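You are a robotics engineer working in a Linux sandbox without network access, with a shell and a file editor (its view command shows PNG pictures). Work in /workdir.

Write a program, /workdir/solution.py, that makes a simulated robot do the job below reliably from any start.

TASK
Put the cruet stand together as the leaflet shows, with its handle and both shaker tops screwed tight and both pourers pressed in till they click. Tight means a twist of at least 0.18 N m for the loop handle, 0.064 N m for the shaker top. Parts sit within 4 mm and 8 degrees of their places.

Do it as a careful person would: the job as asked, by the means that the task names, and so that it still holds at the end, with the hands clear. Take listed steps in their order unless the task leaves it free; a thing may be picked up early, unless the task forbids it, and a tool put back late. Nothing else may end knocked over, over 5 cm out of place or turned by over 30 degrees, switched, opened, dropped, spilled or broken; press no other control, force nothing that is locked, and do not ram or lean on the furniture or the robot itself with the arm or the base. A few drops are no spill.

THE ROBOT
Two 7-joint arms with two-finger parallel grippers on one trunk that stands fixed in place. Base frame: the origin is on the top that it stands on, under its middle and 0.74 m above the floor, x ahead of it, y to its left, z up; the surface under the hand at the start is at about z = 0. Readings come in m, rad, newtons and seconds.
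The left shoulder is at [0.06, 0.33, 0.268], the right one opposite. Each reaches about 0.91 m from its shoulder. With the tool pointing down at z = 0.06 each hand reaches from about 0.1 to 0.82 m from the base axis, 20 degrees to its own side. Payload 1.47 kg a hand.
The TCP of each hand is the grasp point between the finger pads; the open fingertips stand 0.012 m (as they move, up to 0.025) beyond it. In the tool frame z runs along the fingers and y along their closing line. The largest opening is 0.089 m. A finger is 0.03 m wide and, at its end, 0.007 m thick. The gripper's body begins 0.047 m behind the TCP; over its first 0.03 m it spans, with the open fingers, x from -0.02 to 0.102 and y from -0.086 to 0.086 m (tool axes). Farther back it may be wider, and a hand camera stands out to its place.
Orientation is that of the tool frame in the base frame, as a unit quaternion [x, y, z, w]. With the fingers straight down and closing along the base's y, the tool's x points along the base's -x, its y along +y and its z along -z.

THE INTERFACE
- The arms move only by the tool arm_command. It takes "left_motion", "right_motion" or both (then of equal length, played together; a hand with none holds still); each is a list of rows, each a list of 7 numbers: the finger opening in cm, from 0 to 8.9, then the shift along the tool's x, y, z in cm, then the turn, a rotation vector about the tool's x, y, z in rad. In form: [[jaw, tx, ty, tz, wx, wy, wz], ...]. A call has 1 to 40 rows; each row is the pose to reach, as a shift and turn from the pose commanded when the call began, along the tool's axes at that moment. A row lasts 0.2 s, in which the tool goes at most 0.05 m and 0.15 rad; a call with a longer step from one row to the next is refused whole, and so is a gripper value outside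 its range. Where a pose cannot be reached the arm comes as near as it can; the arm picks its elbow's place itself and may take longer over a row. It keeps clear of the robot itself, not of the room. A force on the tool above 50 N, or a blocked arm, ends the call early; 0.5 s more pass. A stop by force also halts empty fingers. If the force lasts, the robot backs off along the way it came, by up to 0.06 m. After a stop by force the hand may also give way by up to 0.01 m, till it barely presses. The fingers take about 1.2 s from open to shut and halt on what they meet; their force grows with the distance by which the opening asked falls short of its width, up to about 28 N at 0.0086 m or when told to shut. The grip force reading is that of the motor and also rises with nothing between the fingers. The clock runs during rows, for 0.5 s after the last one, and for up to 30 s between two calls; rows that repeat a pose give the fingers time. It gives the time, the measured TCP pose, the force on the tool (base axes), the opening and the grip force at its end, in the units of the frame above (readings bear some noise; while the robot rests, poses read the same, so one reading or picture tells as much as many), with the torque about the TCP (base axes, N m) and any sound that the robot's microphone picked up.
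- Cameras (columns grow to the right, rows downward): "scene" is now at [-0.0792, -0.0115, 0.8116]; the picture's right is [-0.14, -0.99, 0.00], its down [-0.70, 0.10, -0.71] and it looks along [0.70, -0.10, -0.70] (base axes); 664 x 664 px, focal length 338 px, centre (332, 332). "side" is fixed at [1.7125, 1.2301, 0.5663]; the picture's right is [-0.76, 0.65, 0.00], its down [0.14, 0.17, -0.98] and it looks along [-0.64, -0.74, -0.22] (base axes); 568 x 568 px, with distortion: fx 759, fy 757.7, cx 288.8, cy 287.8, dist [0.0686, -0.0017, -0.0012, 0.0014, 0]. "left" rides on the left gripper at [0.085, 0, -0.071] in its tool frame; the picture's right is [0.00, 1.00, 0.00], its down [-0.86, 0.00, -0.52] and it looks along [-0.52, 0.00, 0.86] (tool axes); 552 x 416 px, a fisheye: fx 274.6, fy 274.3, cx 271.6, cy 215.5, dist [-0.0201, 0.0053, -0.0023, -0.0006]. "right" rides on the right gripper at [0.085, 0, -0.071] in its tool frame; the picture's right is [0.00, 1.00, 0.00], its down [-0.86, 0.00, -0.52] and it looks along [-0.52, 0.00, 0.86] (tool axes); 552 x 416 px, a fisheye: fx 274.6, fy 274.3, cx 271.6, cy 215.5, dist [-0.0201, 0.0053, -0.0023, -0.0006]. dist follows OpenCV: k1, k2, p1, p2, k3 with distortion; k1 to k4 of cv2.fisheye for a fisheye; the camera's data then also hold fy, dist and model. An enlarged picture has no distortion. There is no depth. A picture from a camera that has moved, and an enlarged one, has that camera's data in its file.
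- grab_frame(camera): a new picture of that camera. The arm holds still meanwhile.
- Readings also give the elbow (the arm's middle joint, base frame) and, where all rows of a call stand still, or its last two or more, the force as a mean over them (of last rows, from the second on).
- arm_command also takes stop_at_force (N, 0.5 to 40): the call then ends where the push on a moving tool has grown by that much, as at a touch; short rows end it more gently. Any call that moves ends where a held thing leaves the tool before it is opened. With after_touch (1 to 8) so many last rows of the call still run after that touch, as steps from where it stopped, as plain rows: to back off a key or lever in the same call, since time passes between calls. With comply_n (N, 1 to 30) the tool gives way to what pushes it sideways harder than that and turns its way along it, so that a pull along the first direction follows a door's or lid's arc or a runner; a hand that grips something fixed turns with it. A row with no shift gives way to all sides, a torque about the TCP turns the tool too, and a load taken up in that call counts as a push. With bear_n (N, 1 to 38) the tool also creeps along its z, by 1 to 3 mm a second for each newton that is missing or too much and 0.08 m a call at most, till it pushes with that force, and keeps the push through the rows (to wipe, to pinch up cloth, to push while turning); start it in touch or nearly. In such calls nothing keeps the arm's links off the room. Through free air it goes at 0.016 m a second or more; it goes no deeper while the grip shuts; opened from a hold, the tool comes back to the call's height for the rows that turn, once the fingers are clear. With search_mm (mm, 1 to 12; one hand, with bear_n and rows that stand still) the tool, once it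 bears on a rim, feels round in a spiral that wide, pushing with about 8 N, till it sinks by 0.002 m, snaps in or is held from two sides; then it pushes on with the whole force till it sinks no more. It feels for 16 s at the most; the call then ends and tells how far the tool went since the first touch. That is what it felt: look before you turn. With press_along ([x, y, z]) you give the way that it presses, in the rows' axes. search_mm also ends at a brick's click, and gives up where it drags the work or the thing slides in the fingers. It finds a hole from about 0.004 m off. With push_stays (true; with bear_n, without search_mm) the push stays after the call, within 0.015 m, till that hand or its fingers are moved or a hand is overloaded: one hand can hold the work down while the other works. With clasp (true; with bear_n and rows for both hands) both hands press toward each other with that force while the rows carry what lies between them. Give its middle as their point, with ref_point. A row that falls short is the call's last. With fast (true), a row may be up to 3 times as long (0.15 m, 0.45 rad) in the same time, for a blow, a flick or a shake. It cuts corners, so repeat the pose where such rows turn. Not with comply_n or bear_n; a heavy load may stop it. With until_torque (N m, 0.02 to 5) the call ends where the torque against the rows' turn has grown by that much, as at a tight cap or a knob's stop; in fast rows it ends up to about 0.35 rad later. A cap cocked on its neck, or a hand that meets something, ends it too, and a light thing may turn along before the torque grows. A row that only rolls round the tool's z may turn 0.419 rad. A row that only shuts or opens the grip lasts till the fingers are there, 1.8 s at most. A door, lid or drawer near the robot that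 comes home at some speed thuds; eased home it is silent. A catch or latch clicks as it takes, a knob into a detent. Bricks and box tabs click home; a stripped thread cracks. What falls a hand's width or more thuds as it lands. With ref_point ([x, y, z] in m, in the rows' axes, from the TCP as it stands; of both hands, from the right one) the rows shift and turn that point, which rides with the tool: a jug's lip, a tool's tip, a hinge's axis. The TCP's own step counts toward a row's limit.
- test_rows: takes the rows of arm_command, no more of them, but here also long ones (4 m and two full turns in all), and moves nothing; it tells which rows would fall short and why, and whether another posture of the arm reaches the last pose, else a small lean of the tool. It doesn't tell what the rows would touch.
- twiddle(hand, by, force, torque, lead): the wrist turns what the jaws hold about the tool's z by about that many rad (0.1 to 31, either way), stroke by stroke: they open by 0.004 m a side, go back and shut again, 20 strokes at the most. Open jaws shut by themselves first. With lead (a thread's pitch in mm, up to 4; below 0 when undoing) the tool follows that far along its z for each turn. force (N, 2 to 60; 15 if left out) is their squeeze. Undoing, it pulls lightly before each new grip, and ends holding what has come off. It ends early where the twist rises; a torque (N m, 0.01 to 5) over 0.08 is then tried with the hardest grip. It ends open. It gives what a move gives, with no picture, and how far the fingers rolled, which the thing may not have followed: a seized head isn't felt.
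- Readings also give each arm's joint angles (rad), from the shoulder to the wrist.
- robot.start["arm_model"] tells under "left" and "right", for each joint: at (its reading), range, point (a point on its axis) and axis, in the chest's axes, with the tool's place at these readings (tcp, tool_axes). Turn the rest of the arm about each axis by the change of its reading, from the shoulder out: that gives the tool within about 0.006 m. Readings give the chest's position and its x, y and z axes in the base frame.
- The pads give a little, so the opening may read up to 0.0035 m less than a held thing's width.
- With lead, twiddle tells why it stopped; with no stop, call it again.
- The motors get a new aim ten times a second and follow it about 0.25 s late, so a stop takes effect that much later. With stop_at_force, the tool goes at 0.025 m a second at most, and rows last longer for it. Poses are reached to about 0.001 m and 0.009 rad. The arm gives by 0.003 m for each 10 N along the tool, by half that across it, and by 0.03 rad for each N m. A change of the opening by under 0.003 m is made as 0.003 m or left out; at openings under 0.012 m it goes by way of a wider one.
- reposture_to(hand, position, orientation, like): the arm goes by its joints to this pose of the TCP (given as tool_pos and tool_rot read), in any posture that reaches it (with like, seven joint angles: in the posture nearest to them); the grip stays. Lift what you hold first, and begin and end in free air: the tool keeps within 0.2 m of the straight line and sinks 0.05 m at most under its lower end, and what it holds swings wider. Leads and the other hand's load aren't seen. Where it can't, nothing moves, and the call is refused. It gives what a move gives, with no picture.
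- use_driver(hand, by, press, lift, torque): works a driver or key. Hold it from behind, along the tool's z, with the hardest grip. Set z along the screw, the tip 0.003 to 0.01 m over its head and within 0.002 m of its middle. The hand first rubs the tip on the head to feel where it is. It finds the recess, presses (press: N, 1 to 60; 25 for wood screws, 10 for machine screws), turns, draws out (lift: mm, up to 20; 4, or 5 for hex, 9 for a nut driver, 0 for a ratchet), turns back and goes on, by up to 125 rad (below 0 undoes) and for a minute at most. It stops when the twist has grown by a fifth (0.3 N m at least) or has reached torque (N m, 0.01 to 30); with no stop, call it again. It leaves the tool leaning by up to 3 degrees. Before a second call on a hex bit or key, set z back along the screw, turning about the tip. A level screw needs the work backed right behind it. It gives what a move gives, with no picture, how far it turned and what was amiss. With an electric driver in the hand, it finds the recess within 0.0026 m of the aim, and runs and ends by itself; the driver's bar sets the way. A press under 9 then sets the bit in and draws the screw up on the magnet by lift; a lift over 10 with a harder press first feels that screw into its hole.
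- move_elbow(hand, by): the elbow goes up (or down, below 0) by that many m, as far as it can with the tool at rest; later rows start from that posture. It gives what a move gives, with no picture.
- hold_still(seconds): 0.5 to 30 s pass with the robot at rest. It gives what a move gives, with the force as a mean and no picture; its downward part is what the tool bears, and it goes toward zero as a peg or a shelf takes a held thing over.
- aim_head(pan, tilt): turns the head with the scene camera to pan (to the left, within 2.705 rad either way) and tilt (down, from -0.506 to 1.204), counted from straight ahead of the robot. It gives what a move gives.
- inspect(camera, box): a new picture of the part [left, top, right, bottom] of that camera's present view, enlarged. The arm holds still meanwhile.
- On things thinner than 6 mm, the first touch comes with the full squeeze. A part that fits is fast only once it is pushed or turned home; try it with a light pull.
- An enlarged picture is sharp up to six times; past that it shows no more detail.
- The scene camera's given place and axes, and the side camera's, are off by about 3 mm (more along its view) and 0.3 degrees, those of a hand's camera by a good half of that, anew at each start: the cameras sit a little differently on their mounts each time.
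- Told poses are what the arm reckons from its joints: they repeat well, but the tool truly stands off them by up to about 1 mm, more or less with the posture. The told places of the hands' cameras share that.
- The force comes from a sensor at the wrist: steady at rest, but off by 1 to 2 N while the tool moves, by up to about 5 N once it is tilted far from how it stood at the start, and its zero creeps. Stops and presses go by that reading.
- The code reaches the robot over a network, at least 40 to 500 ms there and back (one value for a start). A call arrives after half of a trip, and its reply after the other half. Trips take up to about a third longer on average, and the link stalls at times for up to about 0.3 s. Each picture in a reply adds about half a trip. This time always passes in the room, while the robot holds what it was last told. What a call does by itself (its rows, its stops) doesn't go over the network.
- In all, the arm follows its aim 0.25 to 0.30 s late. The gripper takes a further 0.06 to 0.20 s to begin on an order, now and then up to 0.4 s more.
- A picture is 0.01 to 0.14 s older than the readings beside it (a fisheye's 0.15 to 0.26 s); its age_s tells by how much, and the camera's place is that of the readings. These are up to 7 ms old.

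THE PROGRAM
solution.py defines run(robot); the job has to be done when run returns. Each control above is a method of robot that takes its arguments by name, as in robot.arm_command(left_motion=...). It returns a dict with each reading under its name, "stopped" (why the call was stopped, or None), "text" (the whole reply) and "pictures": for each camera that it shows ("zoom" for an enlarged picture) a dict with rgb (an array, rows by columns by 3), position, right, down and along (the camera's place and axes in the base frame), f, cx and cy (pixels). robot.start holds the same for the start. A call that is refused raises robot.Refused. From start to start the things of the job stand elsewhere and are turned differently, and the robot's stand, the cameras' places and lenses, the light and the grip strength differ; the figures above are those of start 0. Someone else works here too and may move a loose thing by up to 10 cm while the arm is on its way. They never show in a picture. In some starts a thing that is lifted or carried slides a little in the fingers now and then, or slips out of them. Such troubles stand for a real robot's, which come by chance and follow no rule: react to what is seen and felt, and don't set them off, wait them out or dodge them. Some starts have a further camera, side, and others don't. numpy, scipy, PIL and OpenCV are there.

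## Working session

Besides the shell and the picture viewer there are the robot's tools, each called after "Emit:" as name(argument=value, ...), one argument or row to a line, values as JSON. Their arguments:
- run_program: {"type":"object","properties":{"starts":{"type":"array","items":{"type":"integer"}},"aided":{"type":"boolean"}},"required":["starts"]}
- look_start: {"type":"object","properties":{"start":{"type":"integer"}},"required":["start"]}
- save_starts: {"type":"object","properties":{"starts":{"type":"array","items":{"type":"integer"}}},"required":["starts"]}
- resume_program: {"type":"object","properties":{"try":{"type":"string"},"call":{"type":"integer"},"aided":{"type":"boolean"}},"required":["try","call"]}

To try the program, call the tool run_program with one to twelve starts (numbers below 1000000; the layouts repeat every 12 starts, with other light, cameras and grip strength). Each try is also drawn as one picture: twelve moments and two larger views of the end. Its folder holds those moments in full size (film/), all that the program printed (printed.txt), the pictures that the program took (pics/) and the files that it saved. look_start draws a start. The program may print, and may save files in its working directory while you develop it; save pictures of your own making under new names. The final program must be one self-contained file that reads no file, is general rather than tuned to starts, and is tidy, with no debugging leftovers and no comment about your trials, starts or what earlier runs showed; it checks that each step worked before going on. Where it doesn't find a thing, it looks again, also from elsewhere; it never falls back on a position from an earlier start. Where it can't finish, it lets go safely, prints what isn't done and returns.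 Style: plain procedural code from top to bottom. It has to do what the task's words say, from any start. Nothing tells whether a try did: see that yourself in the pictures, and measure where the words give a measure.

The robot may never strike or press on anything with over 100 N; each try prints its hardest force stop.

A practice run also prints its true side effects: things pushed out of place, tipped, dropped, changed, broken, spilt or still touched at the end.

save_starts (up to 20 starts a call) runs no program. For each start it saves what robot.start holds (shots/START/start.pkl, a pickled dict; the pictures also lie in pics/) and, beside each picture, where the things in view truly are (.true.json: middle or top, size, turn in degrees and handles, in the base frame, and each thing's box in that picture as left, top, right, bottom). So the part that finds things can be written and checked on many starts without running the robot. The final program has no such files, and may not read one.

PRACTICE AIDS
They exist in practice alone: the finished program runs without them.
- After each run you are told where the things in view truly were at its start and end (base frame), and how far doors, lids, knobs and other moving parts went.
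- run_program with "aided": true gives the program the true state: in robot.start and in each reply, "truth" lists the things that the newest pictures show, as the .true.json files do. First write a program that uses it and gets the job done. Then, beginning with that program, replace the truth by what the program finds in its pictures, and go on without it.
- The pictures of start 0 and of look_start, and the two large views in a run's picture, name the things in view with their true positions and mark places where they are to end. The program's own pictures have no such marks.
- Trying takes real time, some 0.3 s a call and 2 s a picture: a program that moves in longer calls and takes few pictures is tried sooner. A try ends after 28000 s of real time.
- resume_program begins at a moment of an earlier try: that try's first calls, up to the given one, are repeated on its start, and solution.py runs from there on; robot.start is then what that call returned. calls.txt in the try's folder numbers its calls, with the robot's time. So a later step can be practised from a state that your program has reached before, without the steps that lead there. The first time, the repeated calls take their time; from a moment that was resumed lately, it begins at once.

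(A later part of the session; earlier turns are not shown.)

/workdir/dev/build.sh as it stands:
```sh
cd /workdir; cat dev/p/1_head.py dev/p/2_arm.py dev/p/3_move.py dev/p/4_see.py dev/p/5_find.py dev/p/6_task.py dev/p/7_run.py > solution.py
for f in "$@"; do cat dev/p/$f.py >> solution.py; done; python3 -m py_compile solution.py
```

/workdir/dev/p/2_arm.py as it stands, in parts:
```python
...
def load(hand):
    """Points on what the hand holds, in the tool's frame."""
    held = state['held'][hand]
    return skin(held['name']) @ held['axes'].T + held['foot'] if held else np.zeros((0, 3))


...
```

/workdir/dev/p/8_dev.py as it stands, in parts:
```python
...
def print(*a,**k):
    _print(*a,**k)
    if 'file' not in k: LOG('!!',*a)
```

Emit:
run_program(
  starts=[145,146,147,148,149,150],
)

```text
start 145: the program ran to its end; ended at 1194 s after 588 calls; force stops 0; side effects: none; picture: runs/069_start145/film.png
truly, at the start (base frame, m): cruet stand dish middle [0.516, 0.138, 0.044], turned 177.0 degrees; ring carrier middle [0.425, -0.17, 0.038], turned 99.0 degrees; oil cruet middle [0.569, -0.092, 0.059], turned 99.0 degrees; vinegar cruet middle [0.411, 0.349, 0.059], turned 90.0 degrees; salt shaker middle [0.511, 0.349, 0.035], turned 90.0 degrees; pepper shaker middle [0.581, -0.171, 0.035], turned 99.0 degrees; toothpick holder middle [0.601, 0.344, 0.038], turned 90.0 degrees; loop handle middle [0.533, -0.254, 0.052], turned 99.0 degrees; pourer middle [0.417, 0.42, 0.016], turned 71.0 degrees; pourer middle [0.605, 0.579, 0.012], turned 175.0 degrees; shaker top middle [0.495, 0.446, 0.013], turned 137.0 degrees; shaker top middle [0.565, 0.394, 0.013], turned 75.0 degrees; cruet leaflet middle [0.169, 0.005, 0.133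], turned 89.0 degrees; right cruet tray middle [0.511, 0.419, 0.008], turned 90.0 degrees; left cruet tray middle [0.482, -0.181, 0.01], turned 99.0 degrees
truly, at the end (base frame, m): cruet stand dish middle [0.502, 0.098, 0.044], turned 128.0 degrees; ring carrier middle [0.509, 0.103, 0.04], turned 129.0 degrees; oil cruet middle [0.502, 0.05, 0.061], turned 138.0 degrees; vinegar cruet middle [0.457, 0.108, 0.061], turned 80.0 degrees; salt shaker middle [0.553, 0.077, 0.037], turned -35.0 degrees; pepper shaker middle [0.494, 0.15, 0.037], turned 168.0 degrees; toothpick holder middle [0.541, 0.129, 0.04], turned 180.0 degrees; loop handle middle [0.502, 0.098, 0.122], turned -50.0 degrees; pourer middle [0.502, 0.05, 0.131], turned -78.0 degrees; pourer middle [0.457, 0.108, 0.131], turned -154.0 degrees; shaker top middle [0.553, 0.077, 0.065], turned 142.0 degrees; shaker top middle [0.494, 0.15, 0.065], turned -146.0 degrees; right cruet tray middle [0.511, 0.419, 0.008], turned 90.0 degrees; red staff t-shirt middle [0.462, 0.737, 0.044], its own corners (two of the hem, then the upper outer ends) [[0.471, 0.643, 0.005], [0.443, 0.747, 0.002], [0.592, 0.656, 0.012], [0.403, 0.667, 0.001]], the middle of its top edge [0.495, 0.848, 0.005], 12% lying open
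The cruet stand is together.

start 146: the program ran to its end; ended at 1431 s after 633 calls; force stops 0; side effects: none; picture: runs/069_start146/film.png
truly, at the start (base frame, m): cruet stand dish middle [0.638, -0.125, 0.044], turned -172.0 degrees; ring carrier middle [0.467, -0.446, 0.038], turned 86.0 degrees; oil cruet middle [0.624, -0.401, 0.059], turned 86.0 degrees; vinegar cruet middle [0.447, 0.105, 0.059], turned 90.0 degrees; salt shaker middle [0.547, 0.105, 0.035], turned 90.0 degrees; pepper shaker middle [0.619, -0.481, 0.035], turned 86.0 degrees; toothpick holder middle [0.637, 0.1, 0.038], turned 90.0 degrees; loop handle middle [0.554, -0.552, 0.052], turned 86.0 degrees; pourer middle [0.597, 0.222, 0.016], turned -60.0 degrees; pourer middle [0.594, 0.294, 0.017], turned -76.0 degrees; shaker top middle [0.491, 0.182, 0.013], turned -74.0 degrees; shaker top middle [0.505, 0.341, 0.009], turned 60.0 degrees; right cruet tray middle [0.547, 0.175, 0.008], turned 90.0 degrees; cruet leaflet middle [0.223, -0.061, 0.133], turned 90.0 degrees; red staff t-shirt middle [0.512, 0.487, 0.044], its own corners (two of the hem, then the upper outer ends) [[0.521, 0.393, 0.005], [0.493, 0.497, 0.002], [0.642, 0.406, 0.012], [0.453, 0.417, 0.001]], the middle of its top edge [0.545, 0.598, 0.005], 12% lying open; left cruet tray middle [0.519, -0.469, 0.01], turned 86.0 degrees
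truly, at the end (base frame, m): cruet stand dish middle [0.503, -0.102, 0.044], turned -131.0 degrees; ring carrier middle [0.497, -0.097, 0.04], turned -131.0 degrees; oil cruet middle [0.55, -0.094, 0.061], turned 105.0 degrees; vinegar cruet middle [0.502, -0.149, 0.061], turned 59.0 degrees; salt shaker middle [0.514, -0.051, 0.037], turned 54.0 degrees; pepper shaker middle [0.451, -0.122, 0.037], turned -36.0 degrees; toothpick holder middle [0.464, -0.07, 0.04], turned 170.0 degrees; loop handle middle [0.503, -0.102, 0.122], turned -130.0 degrees; pourer middle [0.55, -0.094, 0.131], turned 63.0 degrees; pourer middle [0.502, -0.149, 0.131], turned -132.0 degrees; shaker top middle [0.451, -0.122, 0.065], turned -48.0 degrees; shaker top middle [0.514, -0.051, 0.065], turned 134.0 degrees; red staff t-shirt middle [0.512, 0.487, 0.044], its own corners (two of the hem, then the upper outer ends) [[0.521, 0.393, 0.005], [0.493, 0.497, 0.002], [0.642, 0.406, 0.012], [0.453, 0.417, 0.001]], the middle of its top edge [0.545, 0.598, 0.005], 12% lying open; left cruet tray middle [0.519, -0.469, 0.01], turned 86.0 degrees
The cruet stand is together.

start 147: the program ran to its end; ended at 1193 s after 640 calls; force stops 0; side effects: none; picture: runs/069_start147/film.png
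truly, at the start (base frame, m): cruet stand dish middle [0.522, -0.132, 0.044], turned 4.0 degrees; ring carrier middle [0.448, -0.5, 0.038], turned 91.0 degrees; oil cruet middle [0.601, -0.443, 0.059], turned 91.0 degrees; vinegar cruet middle [0.447, 0.105, 0.059], turned 90.0 degrees; salt shaker middle [0.547, 0.105, 0.035], turned 90.0 degrees; pepper shaker middle [0.602, -0.523, 0.035], turned 91.0 degrees; toothpick holder middle [0.637, 0.1, 0.038], turned 90.0 degrees; loop handle middle [0.543, -0.599, 0.052], turned 91.0 degrees; pourer middle [0.543, 0.19, 0.016], turned -87.0 degrees; pourer middle [0.451, 0.175, 0.016], turned 150.0 degrees; shaker top middle [0.599, 0.204, 0.013], turned -80.0 degrees; shaker top middle [0.484, 0.338, 0.009], turned -84.0 degrees; cruet leaflet middle [0.227, -0.126, 0.133], turned 88.0 degrees; right cruet tray middle [0.547, 0.175, 0.008], turned 90.0 degrees; red staff t-shirt middle [0.513, 0.487, 0.044], its own corners (two of the hem, then the upper outer ends) [[0.521, 0.392, 0.005], [0.494, 0.497, 0.002], [0.642, 0.406, 0.012], [0.453, 0.417, 0.001]], the middle of its top edge [0.545, 0.597, 0.005], 12% lying open
truly, at the end (base frame, m): cruet stand dish middle [0.501, -0.101, 0.044], turned 68.0 degrees; ring carrier middle [0.493, -0.098, 0.04], turned -112.0 degrees; oil cruet middle [0.543, -0.08, 0.061], turned 130.0 degrees; vinegar cruet middle [0.515, -0.145, 0.061], turned 70.0 degrees; salt shaker middle [0.495, -0.048, 0.037], turned 81.0 degrees; pepper shaker middle [0.458, -0.136, 0.037], turned 18.0 degrees; toothpick holder middle [0.454, -0.082, 0.04], turned -171.0 degrees; loop handle middle [0.501, -0.101, 0.122], turned -111.0 degrees; pourer middle [0.543, -0.08, 0.131], turned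 57.0 degrees; pourer middle [0.515, -0.145, 0.131], turned -110.0 degrees; shaker top middle [0.458, -0.136, 0.065], turned -143.0 degrees; shaker top middle [0.495, -0.048, 0.065], turned 6.0 degrees; red staff t-shirt middle [0.513, 0.487, 0.044], its own corners (two of the hem, then the upper outer ends) [[0.521, 0.392, 0.005], [0.494, 0.497, 0.002], [0.642, 0.406, 0.012], [0.453, 0.417, 0.001]], the middle of its top edge [0.545, 0.597, 0.005], 12% lying open; left cruet tray middle [0.502, -0.519, 0.01], turned 91.0 degrees
The cruet stand is together.

start 148: the program ran to its end; ended at 1236 s after 616 calls; force stops 0; side effects: none; picture: runs/069_start148/film.png
truly, at the start (base frame, m): cruet stand dish middle [0.627, -0.085, 0.044], turned -78.0 degrees; ring carrier middle [0.467, -0.416, 0.038], turned 93.0 degrees; oil cruet middle [0.619, -0.354, 0.059], turned 93.0 degrees; vinegar cruet middle [0.447, 0.105, 0.059], turned 90.0 degrees; salt shaker middle [0.547, 0.105, 0.035], turned 90.0 degrees; pepper shaker middle [0.622, -0.434, 0.035], turned 93.0 degrees; toothpick holder middle [0.637, 0.1, 0.038], turned 90.0 degrees; loop handle middle [0.566, -0.511, 0.052], turned 93.0 degrees; pourer middle [0.485, 0.283, 0.016], turned -39.0 degrees; pourer middle [0.657, 0.176, 0.016], turned 58.0 degrees; shaker top middle [0.592, 0.344, 0.009], turned -152.0 degrees; shaker top middle [0.556, 0.157, 0.013], turned -49.0 degrees; right cruet tray middle [0.547, 0.175, 0.008], turned 90.0 degrees; cruet leaflet middle [0.219, -0.264, 0.133], turned 91.0 degrees; red staff t-shirt middle [0.513, 0.487, 0.044], its own corners (two of the hem, then the upper outer ends) [[0.521, 0.392, 0.005], [0.494, 0.497, 0.002],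 [0.642, 0.406, 0.012], [0.453, 0.417, 0.001]], the middle of its top edge [0.545, 0.597, 0.005], 12% lying open
truly, at the end (base frame, m): cruet stand dish middle [0.503, -0.102, 0.044], turned -41.0 degrees; ring carrier middle [0.496, -0.096, 0.04], turned -132.0 degrees; oil cruet middle [0.55, -0.094, 0.061], turned 100.0 degrees; vinegar cruet middle [0.502, -0.148, 0.061], turned 50.0 degrees; salt shaker middle [0.514, -0.05, 0.037], turned 73.0 degrees; pepper shaker middle [0.45, -0.12, 0.037], turned -67.0 degrees; toothpick holder middle [0.465, -0.069, 0.04], turned -61.0 degrees; loop handle middle [0.503, -0.102, 0.122], turned -131.0 degrees; pourer middle [0.502, -0.148, 0.131], turned -108.0 degrees; pourer middle [0.55, -0.094, 0.131], turned 56.0 degrees; shaker top middle [0.514, -0.05, 0.065], turned -60.0 degrees; shaker top middle [0.45, -0.12, 0.065], turned -38.0 degrees; red staff t-shirt middle [0.513, 0.487, 0.044], its own corners (two of the hem, then the upper outer ends) [[0.521, 0.392, 0.005], [0.494, 0.497, 0.002], [0.642, 0.406, 0.012], [0.453, 0.417, 0.001]], the middle of its top edge [0.545, 0.597, 0.005], 12% lying open; left cruet tray middle [0.522, -0.434, 0.01], turned 93.0 degrees; cruet leaflet middle [0.219, -0.264, 0.133], turned 91.0 degrees
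The cruet stand is together.

start 149: the program ran to its end; ended at 1396 s after 820 calls; force stops 0; side effects: none; picture: runs/069_start149/film.png
truly, at the start (base frame, m): cruet stand dish middle [0.586, -0.139, 0.044], turned 12.0 degrees; ring carrier middle [0.47, -0.462, 0.038], turned 98.0 degrees; oil cruet middle [0.616, -0.387, 0.059], turned 98.0 degrees; vinegar cruet middle [0.468, 0.095, 0.059], turned 96.0 degrees; salt shaker middle [0.567, 0.106, 0.035], turned 96.0 degrees; pepper shaker middle [0.627, -0.466, 0.035], turned 98.0 degrees; toothpick holder middle [0.657, 0.111, 0.038], turned 96.0 degrees; loop handle middle [0.577, -0.548, 0.052], turned 98.0 degrees; pourer middle [0.673, 0.288, 0.016], turned -13.0 degrees; pourer middle [0.584, 0.257, 0.016], turned -43.0 degrees; shaker top middle [0.468, 0.194, 0.013], turned 83.0 degrees; shaker top middle [0.56, 0.185, 0.013], turned 75.0 degrees; cruet leaflet middle [0.223, -0.038, 0.133], turned 86.0 degrees; right cruet tray middle [0.56, 0.176, 0.008], turned 96.0 degrees; red staff t-shirt middle [0.513, 0.487, 0.044], its own corners (two of the hem, then the upper outer ends) [[0.521, 0.392, 0.005], [0.494, 0.497, 0.002], [0.642, 0.406, 0.012], [0.453, 0.417, 0.001]], the middle of its top edge [0.545, 0.597, 0.005], 12% lying open
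truly, at the end (base frame, m): cruet stand dish middle [0.532, -0.103, 0.044], turned -70.0 degrees; ring carrier middle [0.54, -0.1, 0.04], turned 109.0 degrees; oil cruet middle [0.516, -0.147, 0.061], turned -11.0 degrees; vinegar cruet middle [0.493, -0.077, 0.061], turned -56.0 degrees; salt shaker middle [0.571, -0.14, 0.037], turned -15.0 degrees; pepper shaker middle [0.543, -0.049, 0.037], turned -173.0 degrees; toothpick holder middle [0.58, -0.087, 0.04], turned -174.0 degrees; loop handle middle [0.532, -0.103, 0.122], turned 108.0 degrees; pourer middle [0.516, -0.147, 0.131], turned -178.0 degrees; pourer middle [0.493, -0.077, 0.131], turned 158.0 degrees; shaker top middle [0.571, -0.14, 0.065], turned -130.0 degrees; shaker top middle [0.543, -0.049, 0.065], turned -55.0 degrees; red staff t-shirt middle [0.513, 0.487, 0.044], its own corners (two of the hem, then the upper outer ends) [[0.521, 0.392, 0.005], [0.494, 0.497, 0.002], [0.642, 0.406, 0.012], [0.453, 0.417, 0.001]], the middle of its top edge [0.545, 0.597, 0.005], 12% lying open; left cruet tray middle [0.527, -0.474, 0.01], turned 98.0 degrees
Mishap: the left hand has no way to where it should go.
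Mishap: the left hand has no way to where it should go.
Mishap: the left hand has no way to where it should go.
The cruet stand is together.

start 150: the program ran to its end; ended at 1300 s after 733 calls; force stops 0; side effects: none; picture: runs/069_start150/film.png
truly, at the start (base frame, m): cruet stand dish middle [0.563, -0.037, 0.044], turned 49.0 degrees; ring carrier middle [0.437, -0.322, 0.038], turned 81.0 degrees; oil cruet middle [0.598, -0.293, 0.059], turned 81.0 degrees; vinegar cruet middle [0.39, 0.263, 0.059], turned 89.0 degrees; salt shaker middle [0.49, 0.261, 0.035], turned 89.0 degrees; pepper shaker middle [0.585, -0.371, 0.035], turned 81.0 degrees; toothpick holder middle [0.579, 0.254, 0.038], turned 89.0 degrees; loop handle middle [0.514, -0.436, 0.052], turned 81.0 degrees; pourer middle [0.446, 0.473, 0.015], turned 97.0 degrees; pourer middle [0.391, 0.329, 0.016], turned -118.0 degrees; shaker top middle [0.607, 0.337, 0.013], turned -64.0 degrees; shaker top middle [0.481, 0.35, 0.013], turned 137.0 degrees; cruet leaflet middle [0.169, 0.002, 0.133], turned 87.0 degrees; right cruet tray middle [0.491, 0.331, 0.008], turned 89.0 degrees; left cruet tray middle [0.487, -0.35, 0.01], turned 81.0 degrees
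truly, at the end (base frame, m): cruet stand dish middle [0.501, 0.011, 0.044], turned 9.0 degrees; ring carrier middle [0.499, 0.019, 0.04], turned -171.0 degrees; oil cruet middle [0.598, -0.293, 0.059], turned 81.0 degrees; vinegar cruet middle [0.39, 0.263, 0.059], turned 89.0 degrees; salt shaker middle [0.49, 0.261, 0.035], turned 89.0 degrees; pepper shaker middle [0.585, -0.371, 0.035], turned 81.0 degrees; toothpick holder middle [0.579, 0.254, 0.038], turned 89.0 degrees; loop handle middle [0.501, 0.011, 0.122], turned -165.0 degrees; pourer middle [0.446, 0.473, 0.015], turned 97.0 degrees; pourer middle [0.391, 0.329, 0.016], turned -118.0 degrees; shaker top middle [0.607, 0.337, 0.013], turned -64.0 degrees; shaker top middle [0.481, 0.35, 0.013], turned 137.0 degrees; red staff t-shirt middle [0.463, 0.637, 0.044], its own corners (two of the hem, then the upper outer ends) [[0.472, 0.542, 0.005], [0.444, 0.647, 0.002], [0.592, 0.556, 0.012], [0.403, 0.567, 0.001]], the middle of its top edge [0.495, 0.748, 0.005], 12% lying open; left cruet tray middle [0.487, -0.35, 0.01], turned 81.0 degrees; right cruet tray middle [0.491, 0.331, 0.008], turned 89.0 degrees
Mishap: the fingers did not get hold of the holder.
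Mishap: the fingers did not get hold of the holder.
Mishap: the fingers did not get hold of the holder.
Mishap: the fingers did not get hold of the holder.
Mishap: the fingers did not get hold of the holder.
Mishap: the fingers did not get hold of the holder.
Mishap: the fingers did not get hold of the holder.
Mishap: the fingers did not get hold of the holder.
Mishap: the fingers did not get hold of the holder.
Mishap: the holder is not where it should be.
Mishap: the fingers did not get hold of the holder.
Mishap: the fingers did not get hold of the holder.
Not done: setting in the holder; setting in the pepper; setting in the salt; screwing on top 1; screwing on top 2; setting in the oil; setting in the vinegar; pressing in pourer 1; pressing in pourer 2.
```

View /workdir/runs/069_start150/film.png

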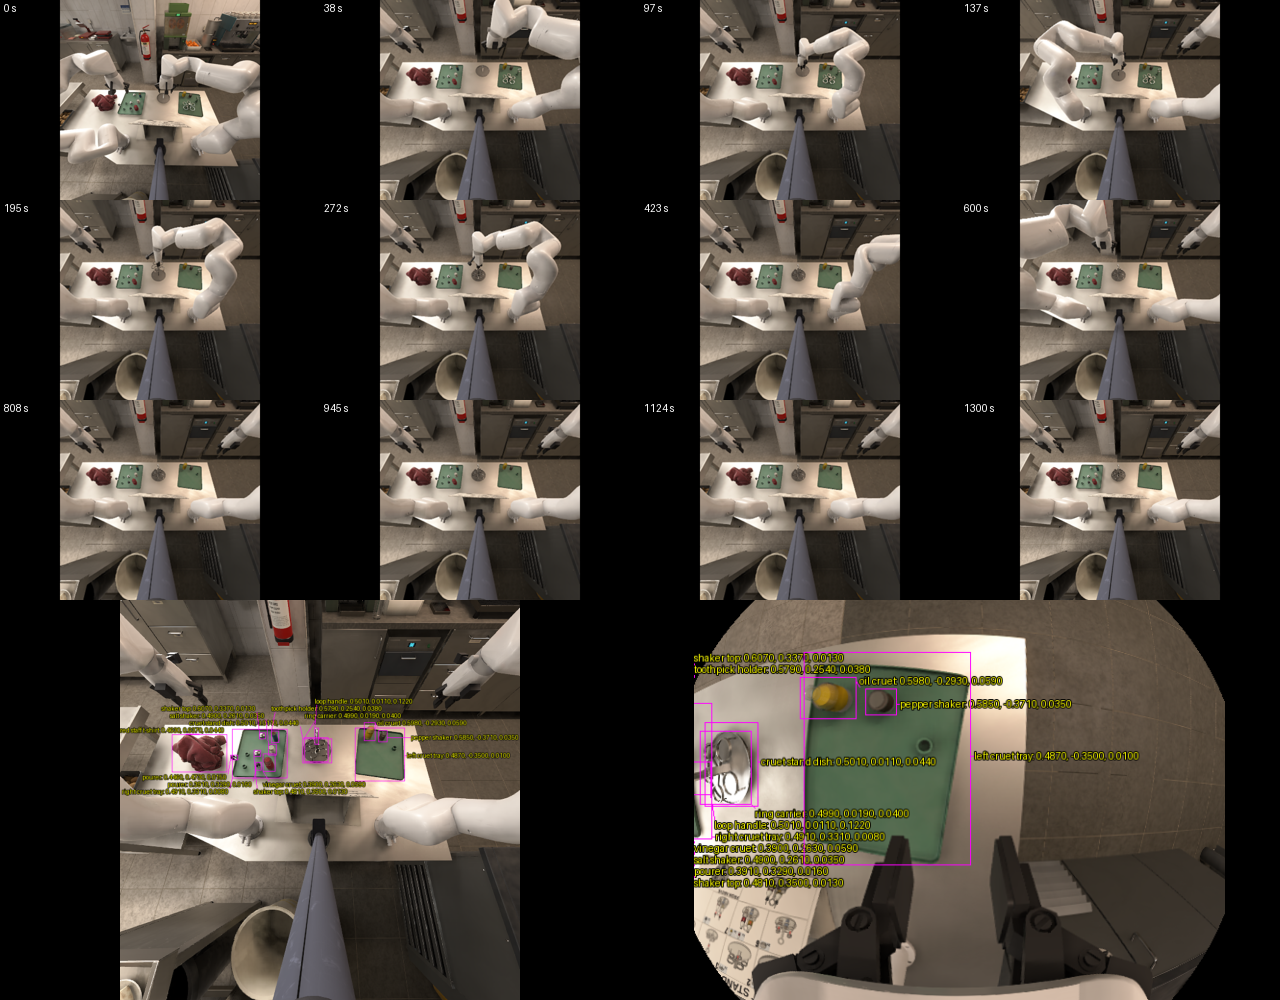

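```bash
cd /workdir && ls runs/069_start150 runs/069_start150/pics | head -20; sed -n '170,215p' runs/069_start150/calls.txt | cut -c1-220
```

```text
runs/069_start150:
calls.txt
film
film.png
pics
printed.txt
solution.py

runs/069_start150/pics:
000_left.json
000_left.png
000_right.json
000_right.png
000_scene.json
000_scene.png
000_side.json
000_side.png
002_zoom.json
002_zoom.png
012_zoom.json
170 364.6 s arm_command
171 370.6 s arm_command
172 371.9 s arm_command
173 374.1 s arm_command
174 376.8 s arm_command
175 379.2 s arm_command
176 380.4 s arm_command
177 384.5 s arm_command
178 385.7 s arm_command
179 386.9 s arm_command
180 388.0 s arm_command
181 389.0 s arm_command
182 390.1 s arm_command
183 391.1 s arm_command
184 392.1 s arm_command
185 393.2 s arm_command
186 394.2 s arm_command
187 395.2 s arm_command
188 396.3 s arm_command
189 397.3 s arm_command
190 398.3 s arm_command
191 399.4 s arm_command
192 400.4 s arm_command
193 401.4 s arm_command
194 403.7 s arm_command
195 405.5 s arm_command
196 407.5 s arm_command
197 407.8 s inspect
198 410.0 s arm_command
199 411.8 s reposture_to
200 416.8 s arm_command
201 417.0 s inspect
202 418.6 s arm_command
203 418.8 s inspect
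204 420.3 s arm_command
205 422.8 s arm_command
206 424.6 s arm_command
207 426.4 s arm_command
208 429.9 s arm_command
209 431.9 s arm_command
210 433.1 s reposture_to
211 435.7 s arm_command
212 437.0 s arm_command
213 438.3 s reposture_to
214 441.5 s arm_command
215 441.8 s inspect
```

```bash
cd /workdir && bash dev/build.sh 8_dev && cat dev/replay.py | head -60; cat dev/mis.sh
```

```text
"""kinematic replay of the travels of a logged run: usage replay.py RUN [v]"""
import sys,re
exec(open('/workdir/dev/dv.py').read())
run='runs/'+sys.argv[1]; verbose=len(sys.argv)>2
ks=sorted(glob.glob(run+'/[ak]*.pkl'),key=lambda f:int(f[-7:-4]))
K=[(pickle.load(open(f,'rb'))['calls'],f) for f in ks]
k=restore(ks[0]); J={h:reading(h,'joint angles') for h in HANDS}; P={h:state['pose'][h].copy() for h in HANDS}
leaf=pickle.load(open(ks[2],'rb'))['things']['leaflet']
def true_room(hand, joints):
    _, _, points, axes = forward(hand, joints)
    upper = axes[:, 2] * np.sign(((points[:, 3] - points[:, 1]) * axes[:, 2]).sum(1, keepdims=True))
    facing = heading(np.degrees(joints[:, 0]) * (-1 if hand == 'left' else 1))
    inward = np.cross(facing, [0, 0, 1 if hand == 'left' else -1])
    balls = [points[:, 1] + a * upper + max(0, 69 - 0.38 * a) * inward for a in range(5, 240, 26)]
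    return cKDTree(placed(skin('leaflet'), leaf)).query(np.array(balls))[0].min(0) - 69
S=dict(gap=99,rep=0,short=0,j5=9)
def reading(hand,what): return J[hand].copy()
def width(hand): return 30
def actual(hand): return P[hand].copy()
def glide(hand,goal,*a,**k):
    c=np.vstack([P[hand],goal])
    for a,b in zip(c,c[1:]):
        n=int(max(np.linalg.norm(b[:3]-a[:3])/15,np.abs(b[3:]-a[3:]).max()/4))+2
        for p in np.linspace(a,b,n)[1:]:
            j,s=follow(hand,J[hand][None],p[None],3); J[hand]=j[0]; S['gap']=min(S['gap'],true_room(hand,j)[0]); S['short']=max(S['short'],s[0]); S['j5']=min(S['j5'],j[0,5])
    P[hand]=state['pose'][hand]=c[-1]
def call(control,hand,like,**k):
    S['gap']=min(S['gap'],true_room(hand,np.linspace(J[hand],like,8)).min()); J[hand]=np.array(like); S['rep']+=1+1000*bool(state['held'][hand]); return dict(stopped=None)
L=[m for m in (re.match(r'#(\d+) \d+ (\S+) ([lr]) (\[.*?\]) F.*? w[\d.]+ ?(\[.*?\])?',l) for l in open(run+'/log.txt')) if m]
bad=[];err=[]
for i,m in enumerate(L):
    n=int(m[1]); hand='left' if m[3]=='l' else 'right'; tag=m[2]
    if tag.startswith(('straighten','set_elbow')): continue
    if tag.startswith('travel') and i+1<len(L) and L[i+1][2]==tag and int(L[i+1][1])==n+1 and L[i+1][3]==m[3]: continue
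    restore([f for c,f in K if c<=n][-1]); things['leaflet']=leaf; state['pose']=dict(P); state['failed']=[]
    loaded=tag.split('<')[-1] in('deliver','put_down','place_dish')
    state['held']={h:None for h in HANDS}
    if loaded: state['held'][hand]=dict(name='top 1',foot=np.array([0,0,30.]),axes=np.eye(3))
    goal=np.array(eval(m[4])); S.update(gap=99,short=0,j5=9)
    if tag.startswith('travel'):
        goal=within_wrist(hand,goal)
        try: travel(hand,goal)
        except RuntimeError as e: bad.append(f'{n}:NOWAY'); glide(hand,goal)
        if m[5]: err.append(J[hand]-eval(m[5]))
    else:
        goal[3]=P[hand][3]+wrap(goal[3]-P[hand][3]+(1 if 'fit_handle' not in tag else 0)*0) if abs(wrap(goal[3]-P[hand][3]))<170 else within_wrist(hand,goal)[3]; glide(hand,goal)
    if S['gap']<1 or S['short']>3 or S['j5']<0.15: bad.append(f"{n}{m[3]}:{tag[:14]}:{S['gap']:.0f}"+(f"/short{S['short']:.0f}" if S['short']>3 else '')+(f"/j5 {S['j5']:.1f}" if S['j5']<.15 else ''))
    if verbose and m[5]: print(n,tag,m[3],goal.round(),J[hand].round(1),m[5],round(S['gap']))
print(run,'repostures',S['rep'],'j0 err rms/max',np.std(np.array(err)[:,0]).round(2),np.abs(np.array(err)[:,0]).max().round(2),len(bad),' '.join(bad[:40]))
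#!/bin/bash
# usage: mis.sh RUN [before] [after]
grep -B${2:-5} -A${3:-0} '^!! Mishap' /workdir/runs/$1/log.txt | sed -e 's/ \[[-0-9.]*, [-0-9.]*, [-0-9.]*, [-0-9.]*, [-0-9.]*, [-0-9.]*, [-0-9.]*\]//' -e 's/, /,/g' -e 's/\.0\b//g' -e 's/^ *//' | cut -c1-190
```

Emit:
run_program(
  starts=[150,149],
  aided=true,
)

```text
start 150: the program ran to its end; ended at 1265 s after 627 calls; force stops 0; side effects: none; picture: runs/070_start150/film.png
truly, at the start (base frame, m): cruet stand dish middle [0.563, -0.037, 0.044], turned 49.0 degrees; ring carrier middle [0.437, -0.322, 0.038], turned 81.0 degrees; oil cruet middle [0.598, -0.293, 0.059], turned 81.0 degrees; vinegar cruet middle [0.39, 0.263, 0.059], turned 89.0 degrees; salt shaker middle [0.49, 0.261, 0.035], turned 89.0 degrees; pepper shaker middle [0.585, -0.371, 0.035], turned 81.0 degrees; toothpick holder middle [0.579, 0.254, 0.038], turned 89.0 degrees; loop handle middle [0.514, -0.436, 0.052], turned 81.0 degrees; pourer middle [0.446, 0.473, 0.015], turned 97.0 degrees; pourer middle [0.391, 0.329, 0.016], turned -118.0 degrees; shaker top middle [0.607, 0.337, 0.013], turned -64.0 degrees; shaker top middle [0.481, 0.35, 0.013], turned 137.0 degrees; cruet leaflet middle [0.169, 0.002, 0.133], turned 87.0 degrees; right cruet tray middle [0.491, 0.331, 0.008], turned 89.0 degrees; left cruet tray middle [0.487, -0.35, 0.01], turned 81.0 degrees
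truly, at the end (base frame, m): cruet stand dish middle [0.502, 0.008, 0.044], turned -50.0 degrees; ring carrier middle [0.508, 0.014, 0.04], turned 130.0 degrees; oil cruet middle [0.502, -0.038, 0.061], turned 150.0 degrees; vinegar cruet middle [0.457, 0.017, 0.061], turned 82.0 degrees; salt shaker middle [0.551, -0.011, 0.037], turned -53.0 degrees; pepper shaker middle [0.492, 0.06, 0.037], turned 155.0 degrees; toothpick holder middle [0.54, 0.041, 0.04], turned 148.0 degrees; loop handle middle [0.502, 0.008, 0.122], turned 133.0 degrees; pourer middle [0.457, 0.017, 0.131], turned -130.0 degrees; pourer middle [0.502, -0.038, 0.131], turned -122.0 degrees; shaker top middle [0.492, 0.06, 0.065], turned 180.0 degrees; shaker top middle [0.551, -0.011, 0.065], turned -124.0 degrees; red staff t-shirt middle [0.463, 0.637, 0.044], its own corners (two of the hem, then the upper outer ends) [[0.472, 0.542, 0.005], [0.444, 0.647, 0.002], [0.592, 0.556, 0.012], [0.403, 0.567, 0.001]], the middle of its top edge [0.495, 0.748, 0.005], 12% lying open; left cruet tray middle [0.487, -0.35, 0.01], turned 81.0 degrees; right cruet tray middle [0.491, 0.331, 0.008], turned 89.0 degrees
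The cruet stand is together.

start 149: the program ran to its end; ended at 1247 s after 682 calls; force stops 0; side effects: none; picture: runs/070_start149/film.png
truly, at the start (base frame, m): cruet stand dish middle [0.586, -0.139, 0.044], turned 12.0 degrees; ring carrier middle [0.47, -0.462, 0.038], turned 98.0 degrees; oil cruet middle [0.616, -0.387, 0.059], turned 98.0 degrees; vinegar cruet middle [0.468, 0.095, 0.059], turned 96.0 degrees; salt shaker middle [0.567, 0.106, 0.035], turned 96.0 degrees; pepper shaker middle [0.627, -0.466, 0.035], turned 98.0 degrees; toothpick holder middle [0.657, 0.111, 0.038], turned 96.0 degrees; loop handle middle [0.577, -0.548, 0.052], turned 98.0 degrees; pourer middle [0.673, 0.288, 0.016], turned -13.0 degrees; pourer middle [0.584, 0.257, 0.016], turned -43.0 degrees; shaker top middle [0.468, 0.194, 0.013], turned 83.0 degrees; shaker top middle [0.56, 0.185, 0.013], turned 75.0 degrees; cruet leaflet middle [0.223, -0.038, 0.133], turned 86.0 degrees; right cruet tray middle [0.56, 0.176, 0.008], turned 96.0 degrees; red staff t-shirt middle [0.513, 0.487, 0.044], its own corners (two of the hem, then the upper outer ends) [[0.521, 0.392, 0.005], [0.494, 0.497, 0.002], [0.642, 0.406, 0.012], [0.453, 0.417, 0.001]], the middle of its top edge [0.545, 0.597, 0.005], 12% lying open
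truly, at the end (base frame, m): cruet stand dish middle [0.543, -0.103, 0.044], turned -92.0 degrees; ring carrier middle [0.551, -0.104, 0.04], turned 87.0 degrees; oil cruet middle [0.511, -0.138, 0.061], turned -33.0 degrees; vinegar cruet middle [0.514, -0.067, 0.061], turned -85.0 degrees; salt shaker middle [0.566, -0.151, 0.037], turned -60.0 degrees; pepper shaker middle [0.571, -0.056, 0.037], turned -174.0 degrees; toothpick holder middle [0.594, -0.106, 0.04], turned 174.0 degrees; loop handle middle [0.543, -0.103, 0.122], turned 88.0 degrees; pourer middle [0.511, -0.138, 0.131], turned -169.0 degrees; pourer middle [0.514, -0.067, 0.131], turned 111.0 degrees; shaker top middle [0.566, -0.151, 0.065], turned -174.0 degrees; shaker top middle [0.571, -0.056, 0.065], turned -55.0 degrees; red staff t-shirt middle [0.513, 0.487, 0.044], its own corners (two of the hem, then the upper outer ends) [[0.521, 0.392, 0.005], [0.494, 0.497, 0.002], [0.642, 0.406, 0.012], [0.453, 0.417, 0.001]], the middle of its top edge [0.545, 0.597, 0.005], 12% lying open; left cruet tray middle [0.527, -0.474, 0.01], turned 98.0 degrees
The cruet stand is together.
```

```bash
cd /workdir; bash dev/build.sh; cat dev/dv.py; cat dev/reg.py; grep -n 'search\|SURVEY' -A0 runs/070_start150/log.txt | head -24; grep -A19 SURVEY runs/070_start150/log.txt | head -21 | cut -c1-120; cat runs/069_start150/pics/012_zoom.json; ls runs/069_start150/pics | grep png | wc -l
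```

```text
import os
os.environ.setdefault('PARTS','1_head 2_arm 3_move 4_see 5_find 6_task')
exec(open('/workdir/dev/vis.py').read())
src=open('/workdir/dev/p/8_dev.py').read()
exec(src[src.index('def R1'):src.index('def pack')])
def unpack(pic):
    pic=dict(pic); pic['rgb']=cv2.imdecode(pic['rgb'],1); return pic
def restore(path):
    k=pickle.load(open(glob.glob(path)[0],'rb')); things.clear(); things.update(k['things']); fitted[:]=k['fitted']; state.clear(); state.update(k['state']); state['fallen']=state.get('fallen') if isinstance(state.get('fallen'),dict) else {}; state['reply']=k['reply']
    for h in HANDS: state['lens'][h]['gains']=white_balance(cv2.imread(os.path.dirname(glob.glob(path)[0])+f'/pics/000_{h}.png')[...,::-1])
    return k
def sviews(k):
    V=[prepare(unpack(v['pic']),state['lens'][v['hand']]['gains']) for v in k['views']]
    for v,s in zip(V,k['views']):
        v.update({a:s[a] for a in('eye','axes') if a in s})
        L=state['lens'][s['hand']]; tool=v['axes']@L['axes'].T; tcp=v['eye']-tool@L['eye']
        if 'eye' in s: blank([v],hand_skin(hand_boxes(width(s['hand'])+4)[:2],6)@tool.T+tcp)
    return V,[t for v in k['views'] for t in v['truth']]
def kview(k):
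    v=prepare(unpack(k['pic'])); v.update({a:k[a] for a in('eye','axes') if a in k}); return v
def bestviews(V,p,n=2):
    ok=[v for v in V if all(20<a<v['rgb'].shape[0]-20 for a in project(v,np.array(p[:3],float)))]
    return sorted(ok,key=lambda v:np.linalg.norm(v['eye']-p[:3]))[:n]
def show(run,ns,size=330,cols=3,margin=1.9):
    ims=[]
    for n in ns:
        k=restore(f'/workdir/runs/{run}/k{n:03d}.pkl'); v=kview(k); p,r=k['found']
        m=in_sight(v,edges(k['name']),p,k['cover'].astype(float))
        ims.append(label(draw(v,[(m,p)],size,margin=margin,gain=1.1),f"k{n} {k['name']} {r:.2f}"))
    sheet(ims,cols)
"""reruns identify on saved surveys; prints worst errors"""
import sys
exec(open('/workdir/dev/dv.py').read())
cv2.setNumThreads(1)
f=sys.argv[1]; k=restore(f); V,T=sviews(k); rates={}
_s=search
def search(views,name):
    p,r=_s(views,name); rates[name]=r; return p,r
missing=identify(V); out=[]
for n,p in things.items():
    v=versus(n,p,T)
    if v and n not in fitted:
        e=np.linalg.norm(eval(v[4:v.index(']')+1]))
        if e>5: out.append(f'{n}:{v}')
print(f[5:],'missing',missing,'low',{n:round(r,2) for n,r in rates.items() if r<0.42},'cloth',len(state['cloth']),*out)
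15:      search tray 1 0.90
16:      search tray 2 0.86
17:      search dish 0.76
18:      search carrier 0.77
19:      search oil 0.63
20:      search vinegar 0.55
21:      search pepper 0.73
22:      search salt 0.73
23:      search socket 1 0.86
24:      search socket 2 0.84
25:      search handle 0.59
26:      search top 1 0.70
27:      search top 2 0.62
28:      search holder 0.42
29:      search pourer 1 0.67
30:      search pourer 2 0.61
31:   SURVEY s002 missing [] 86 s
   SURVEY s002 missing [] 86 s
       leaflet [168.0, 7.0, 0.0, -3.2, 0.0] 
       tray 1 [487.0, -348.5, 0.0, 170.7, 0.0] 
       tray 2 [496.8, 328.8, 0.0, 179.0, 0.0] 
       dish [564.2, -35.0, 0.0, 0.0, 0.0] ERR [1.2, 2.0, 0.0] true yaw 49 tilt 0
       carrier [428.8, -317.5, 4.0, 80.7, 0.0] ERR [0.2, 3.2, 0.0] true yaw 81 tilt 0
       oil [598.8, -290.8, 4.0, 0.0, 0.0] ERR [0.8, 2.2, 0.0] true yaw 81 tilt 0
       vinegar [394.2, 260.8, 4.0, 0.0, 0.0] ERR [4.2, -2.2, 0.0] true yaw 89 tilt 0
       pepper [586.0, -369.5, 4.0, 0.0, 0.0] ERR [1.0, 1.5, 0.0] true yaw 81 tilt 0
       salt [494.8, 258.8, 4.0, 0.0, 0.0] ERR [4.8, -2.2, 0.0] true yaw 89 tilt 0
       socket 1 [478.2, 404.2, 4.0, 0.0, 0.0] 
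       socket 2 [398.0, 406.0, 4.0, 0.0, 0.0] 
       handle [514.2, -434.2, 4.0, 170.2, 0.0] ERR [0.2, 1.8, 0.0] true yaw 171 tilt 0
       top 1 [485.5, 348.2, 4.0, 0.0, 0.0] ERR [4.5, -1.8, 0.0] true yaw 137 tilt 0
       top 2 [613.2, 335.5, 4.0, 0.0, 0.0] ERR [6.2, -1.5, 0.0] true yaw -64 tilt 0
       holder [584.8, 251.8, 4.0, 0.0, 0.0] ERR [5.8, -2.2, 0.0] true yaw 89 tilt 0
       pourer 1 [465.4, 493.4, 7.8, 235.1, 76.5] ERR [4.4, -1.2, -0.9] true yaw 97 tilt 77
       pourer 2 [418.8, 340.8, 16.0, 211.9, 90.0] ERR [4.9, -2.5, 0.0] true yaw -118 tilt 90
   GRASP right [564.2, -35.0, 75.0, -180.0, 0.0] gap 27.6 opening 40
#40 81 set_elbow<travel r [470.6, -479.7, 339.3, -179.9, 14.9] F[-0.1, 0.3, -0.1] T0.0 w39.6 [0.2, -0.39, -0.5, 2.13, -0
{"position": [0.533, 0.1001, 0.4301], "right": [0.0, -1.0, 0.0019], "down": [-0.9599, 0.0005, 0.2802], "along": [-0.2802, -0.0018, -0.9599], "f": 804.8, "cx": 20.4, "cy": 373.4, "age_s": 0.195}338
```

```bash
cd /workdir && cat dev/vis.py; nproc; python3 - <<'EOF'
import glob,json
for f in sorted(glob.glob('/workdir/runs/069_start150/pics/*_zoom.json'))[:100]:
    j=json.load(open(f)); print(f[-13:-10],[round(x*1000) for x in j['position']],end='; ')
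EOF
```

```text
import pickle,types,numpy as np,json,glob,cv2,time,sys
from PIL import Image
np.set_printoptions(precision=2,suppress=True,linewidth=220)
import os
for f in os.environ.get('PARTS','1_head 2_arm 3_move 4_see').split(): exec(compile(open(f'/workdir/dev/p/{f}.py').read(),f,'exec'))
def loadpic(path):
    c=json.load(open(path.replace('.png','.json'))); c['rgb']=np.array(Image.open(path).convert('RGB')); return c
def loadk(path):
    k=pickle.load(open(path,'rb')); k['pic']['rgb']=cv2.imdecode(k['pic']['rgb'],1); return k
def draw(view,items,size=400,crop=None,gain=1.3,margin=1.25):
    pts=[outline(view,m,np.array([p],float)) for m,p in items]
    U=np.concatenate([o[0][0][o[3][0]>0] for o in pts]); V=np.concatenate([o[1][0][o[3][0]>0] for o in pts])
    if crop is None and len(U): crop=((U.min()+U.max())/2,(V.min()+V.max())/2,max(np.ptp(U),np.ptp(V))*margin/2+3)
    if crop is None: crop=(view['cx'],view['cy'],view['cx'])
    k=size/2/crop[2]; M=np.array([[k,0,size/2-k*crop[0]],[0,k,size/2-k*crop[1]]])
    im=np.clip(cv2.warpAffine(view['rgb'].astype(np.float32),M,(size,size),flags=cv2.INTER_CUBIC)*gain,0,255).astype(np.uint8)
    for u,v in zip(U,V): cv2.circle(im,(int(16*(k*u+M[0,2])),int(16*(k*v+M[1,2]))),16,(255,0,255),-1,cv2.LINE_AA,4)
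    return im
def sheet(ims,cols,path='/tmp/m.png'):
    ims=list(ims); ims+=[ims[0]*0]*(-len(ims)%cols)
    Image.fromarray(np.vstack([np.hstack(ims[i:i+cols]) for i in range(0,len(ims),cols)])).save(path)
def label(im,t): cv2.putText(im,t,(3,13),0,0.45,(0,255,255),1,cv2.LINE_AA); return im
NAMES={'cruet stand dish':'dish','ring carrier':'carrier','oil cruet':'oil','vinegar cruet':'vinegar','salt shaker':'salt','pepper shaker':'pepper','toothpick holder':'holder','loop handle':'handle','pourer':'pourer','shaker top':'top'}
def true_poses(truth):
    out=[]
    for t in truth:
        n=NAMES.get(t['name'])
        if not n: continue
        c=np.array(t['centre'])*1000; L=t['size'][2]*1000
        p=np.array([*(c-turn(t['yaw'],t['tilt'])@[0,0,L/2]),t['yaw'],t['tilt']])
        if t['tilt']<10: p=np.array([c[0],c[1],t['foot_top_z'][0]*1000,t['yaw'],0])
        if n=='handle' and t['tilt']<10: p[3]+=90
        if n=='carrier': p[:3]+=turn(t['yaw'],0)@[0,8.55,0]
        if not any(n==m and np.linalg.norm(c-d)<12 for m,_,d in out): out.append((n,p,c))
    return out
2
002 [-104, 0, 782]; 012 [533, 100, 430]; 013 [533, 100, 430]; 014 [533, 100, 430]; 015 [533, 100, 430]; 017 [533, 290, 431]; 018 [533, 290, 431]; 020 [533, 290, 431]; 021 [533, 290, 431]; 023 [532, 479, 430]; 024 [532, 479, 430]; 025 [532, 479, 430]; 027 [532, 479, 430]; 032 [534, -99, 430]; 033 [534, -99, 430]; 034 [534, -99, 430]; 035 [534, -99, 430]; 037 [534, -289, 431]; 038 [534, -290, 431]; 040 [534, -290, 431]; 041 [534, -290, 431]; 043 [534, -479, 430]; 044 [534, -479, 430]; 045 [534, -479, 430]; 047 [534, -479, 430]; 053 [649, -34, 206]; 055 [649, -33, 201]; 076 [584, 25, 206]; 082 [429, -38, 221]; 088 [565, -42, 221]; 090 [526, 88, 221]; 099 [526, -71, 221]; 102 [568, 62, 221]; 106 [427, 59, 221]; 111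 [512, -331, 203]; 113 [513, -334, 199]; 121 [486, 95, 256]; 122 [486, 95, 256]; 129 [486, 95, 204]; 132 [598, -447, 211]; 134 [599, -452, 206]; 141 [575, 54, 282]; 142 [574, 54, 282]; 148 [574, 54, 285]; 150 [574, 55, 285]; 152 [575, 54, 280]; 234 [582, 33, 282]; 238 [521, -661, 164]; 240 [527, -667, 160]; 253 [532, 100, 430]; 254 [532, 100, 430]; 255 [532, 100, 430]; 256 [532, 100, 430]; 259 [533, 290, 431]; 260 [533, 290, 431]; 261 [533, 290, 431]; 262 [533, 290, 431]; 264 [533, 480, 431]; 265 [533, 480, 431]; 266 [533, 480, 431]; 267 [533, 480, 431]; 271 [534, -99, 430]; 272 [534, -99, 430]; 273 [534, -99, 430]; 274 [534, -99, 430]; 276 [533, -290, 430]; 277 [533, -290, 430]; 278 [533, -289, 430]; 279 [533, -289, 430]; 281 [534, -479, 431]; 282 [534, -479, 431]; 283 [534, -479, 431]; 284 [534, -479, 431]; 290 [522, -660, 164]; 292 [527, -666, 159]; 304 [533, 100, 430]; 305 [533, 100, 430]; 306 [533, 100, 430]; 308 [533, 100, 430]; 310 [533, 290, 431]; 311 [533, 290, 431]; 312 [533, 290, 431]; 313 [533, 290, 431]; 315 [534, 479, 430]; 316 [534, 479, 430]; 317 [534, 479, 430]; 318 [534, 479, 430]; 322 [533, -99, 430]; 323 [533, -99, 430]; 324 [533, -99, 431]; 325 [533, -99, 430]; 327 [534, -290, 431]; 328 [534, -290, 430]; 329 [534, -290, 430]; 330 [534, -290, 430]; 332 [533, -479, 430]; 333 [533, -479, 430]; 334 [533, -479, 430]; 335 [533, -479, 430]; 340 [522, -659, 164]; 
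```

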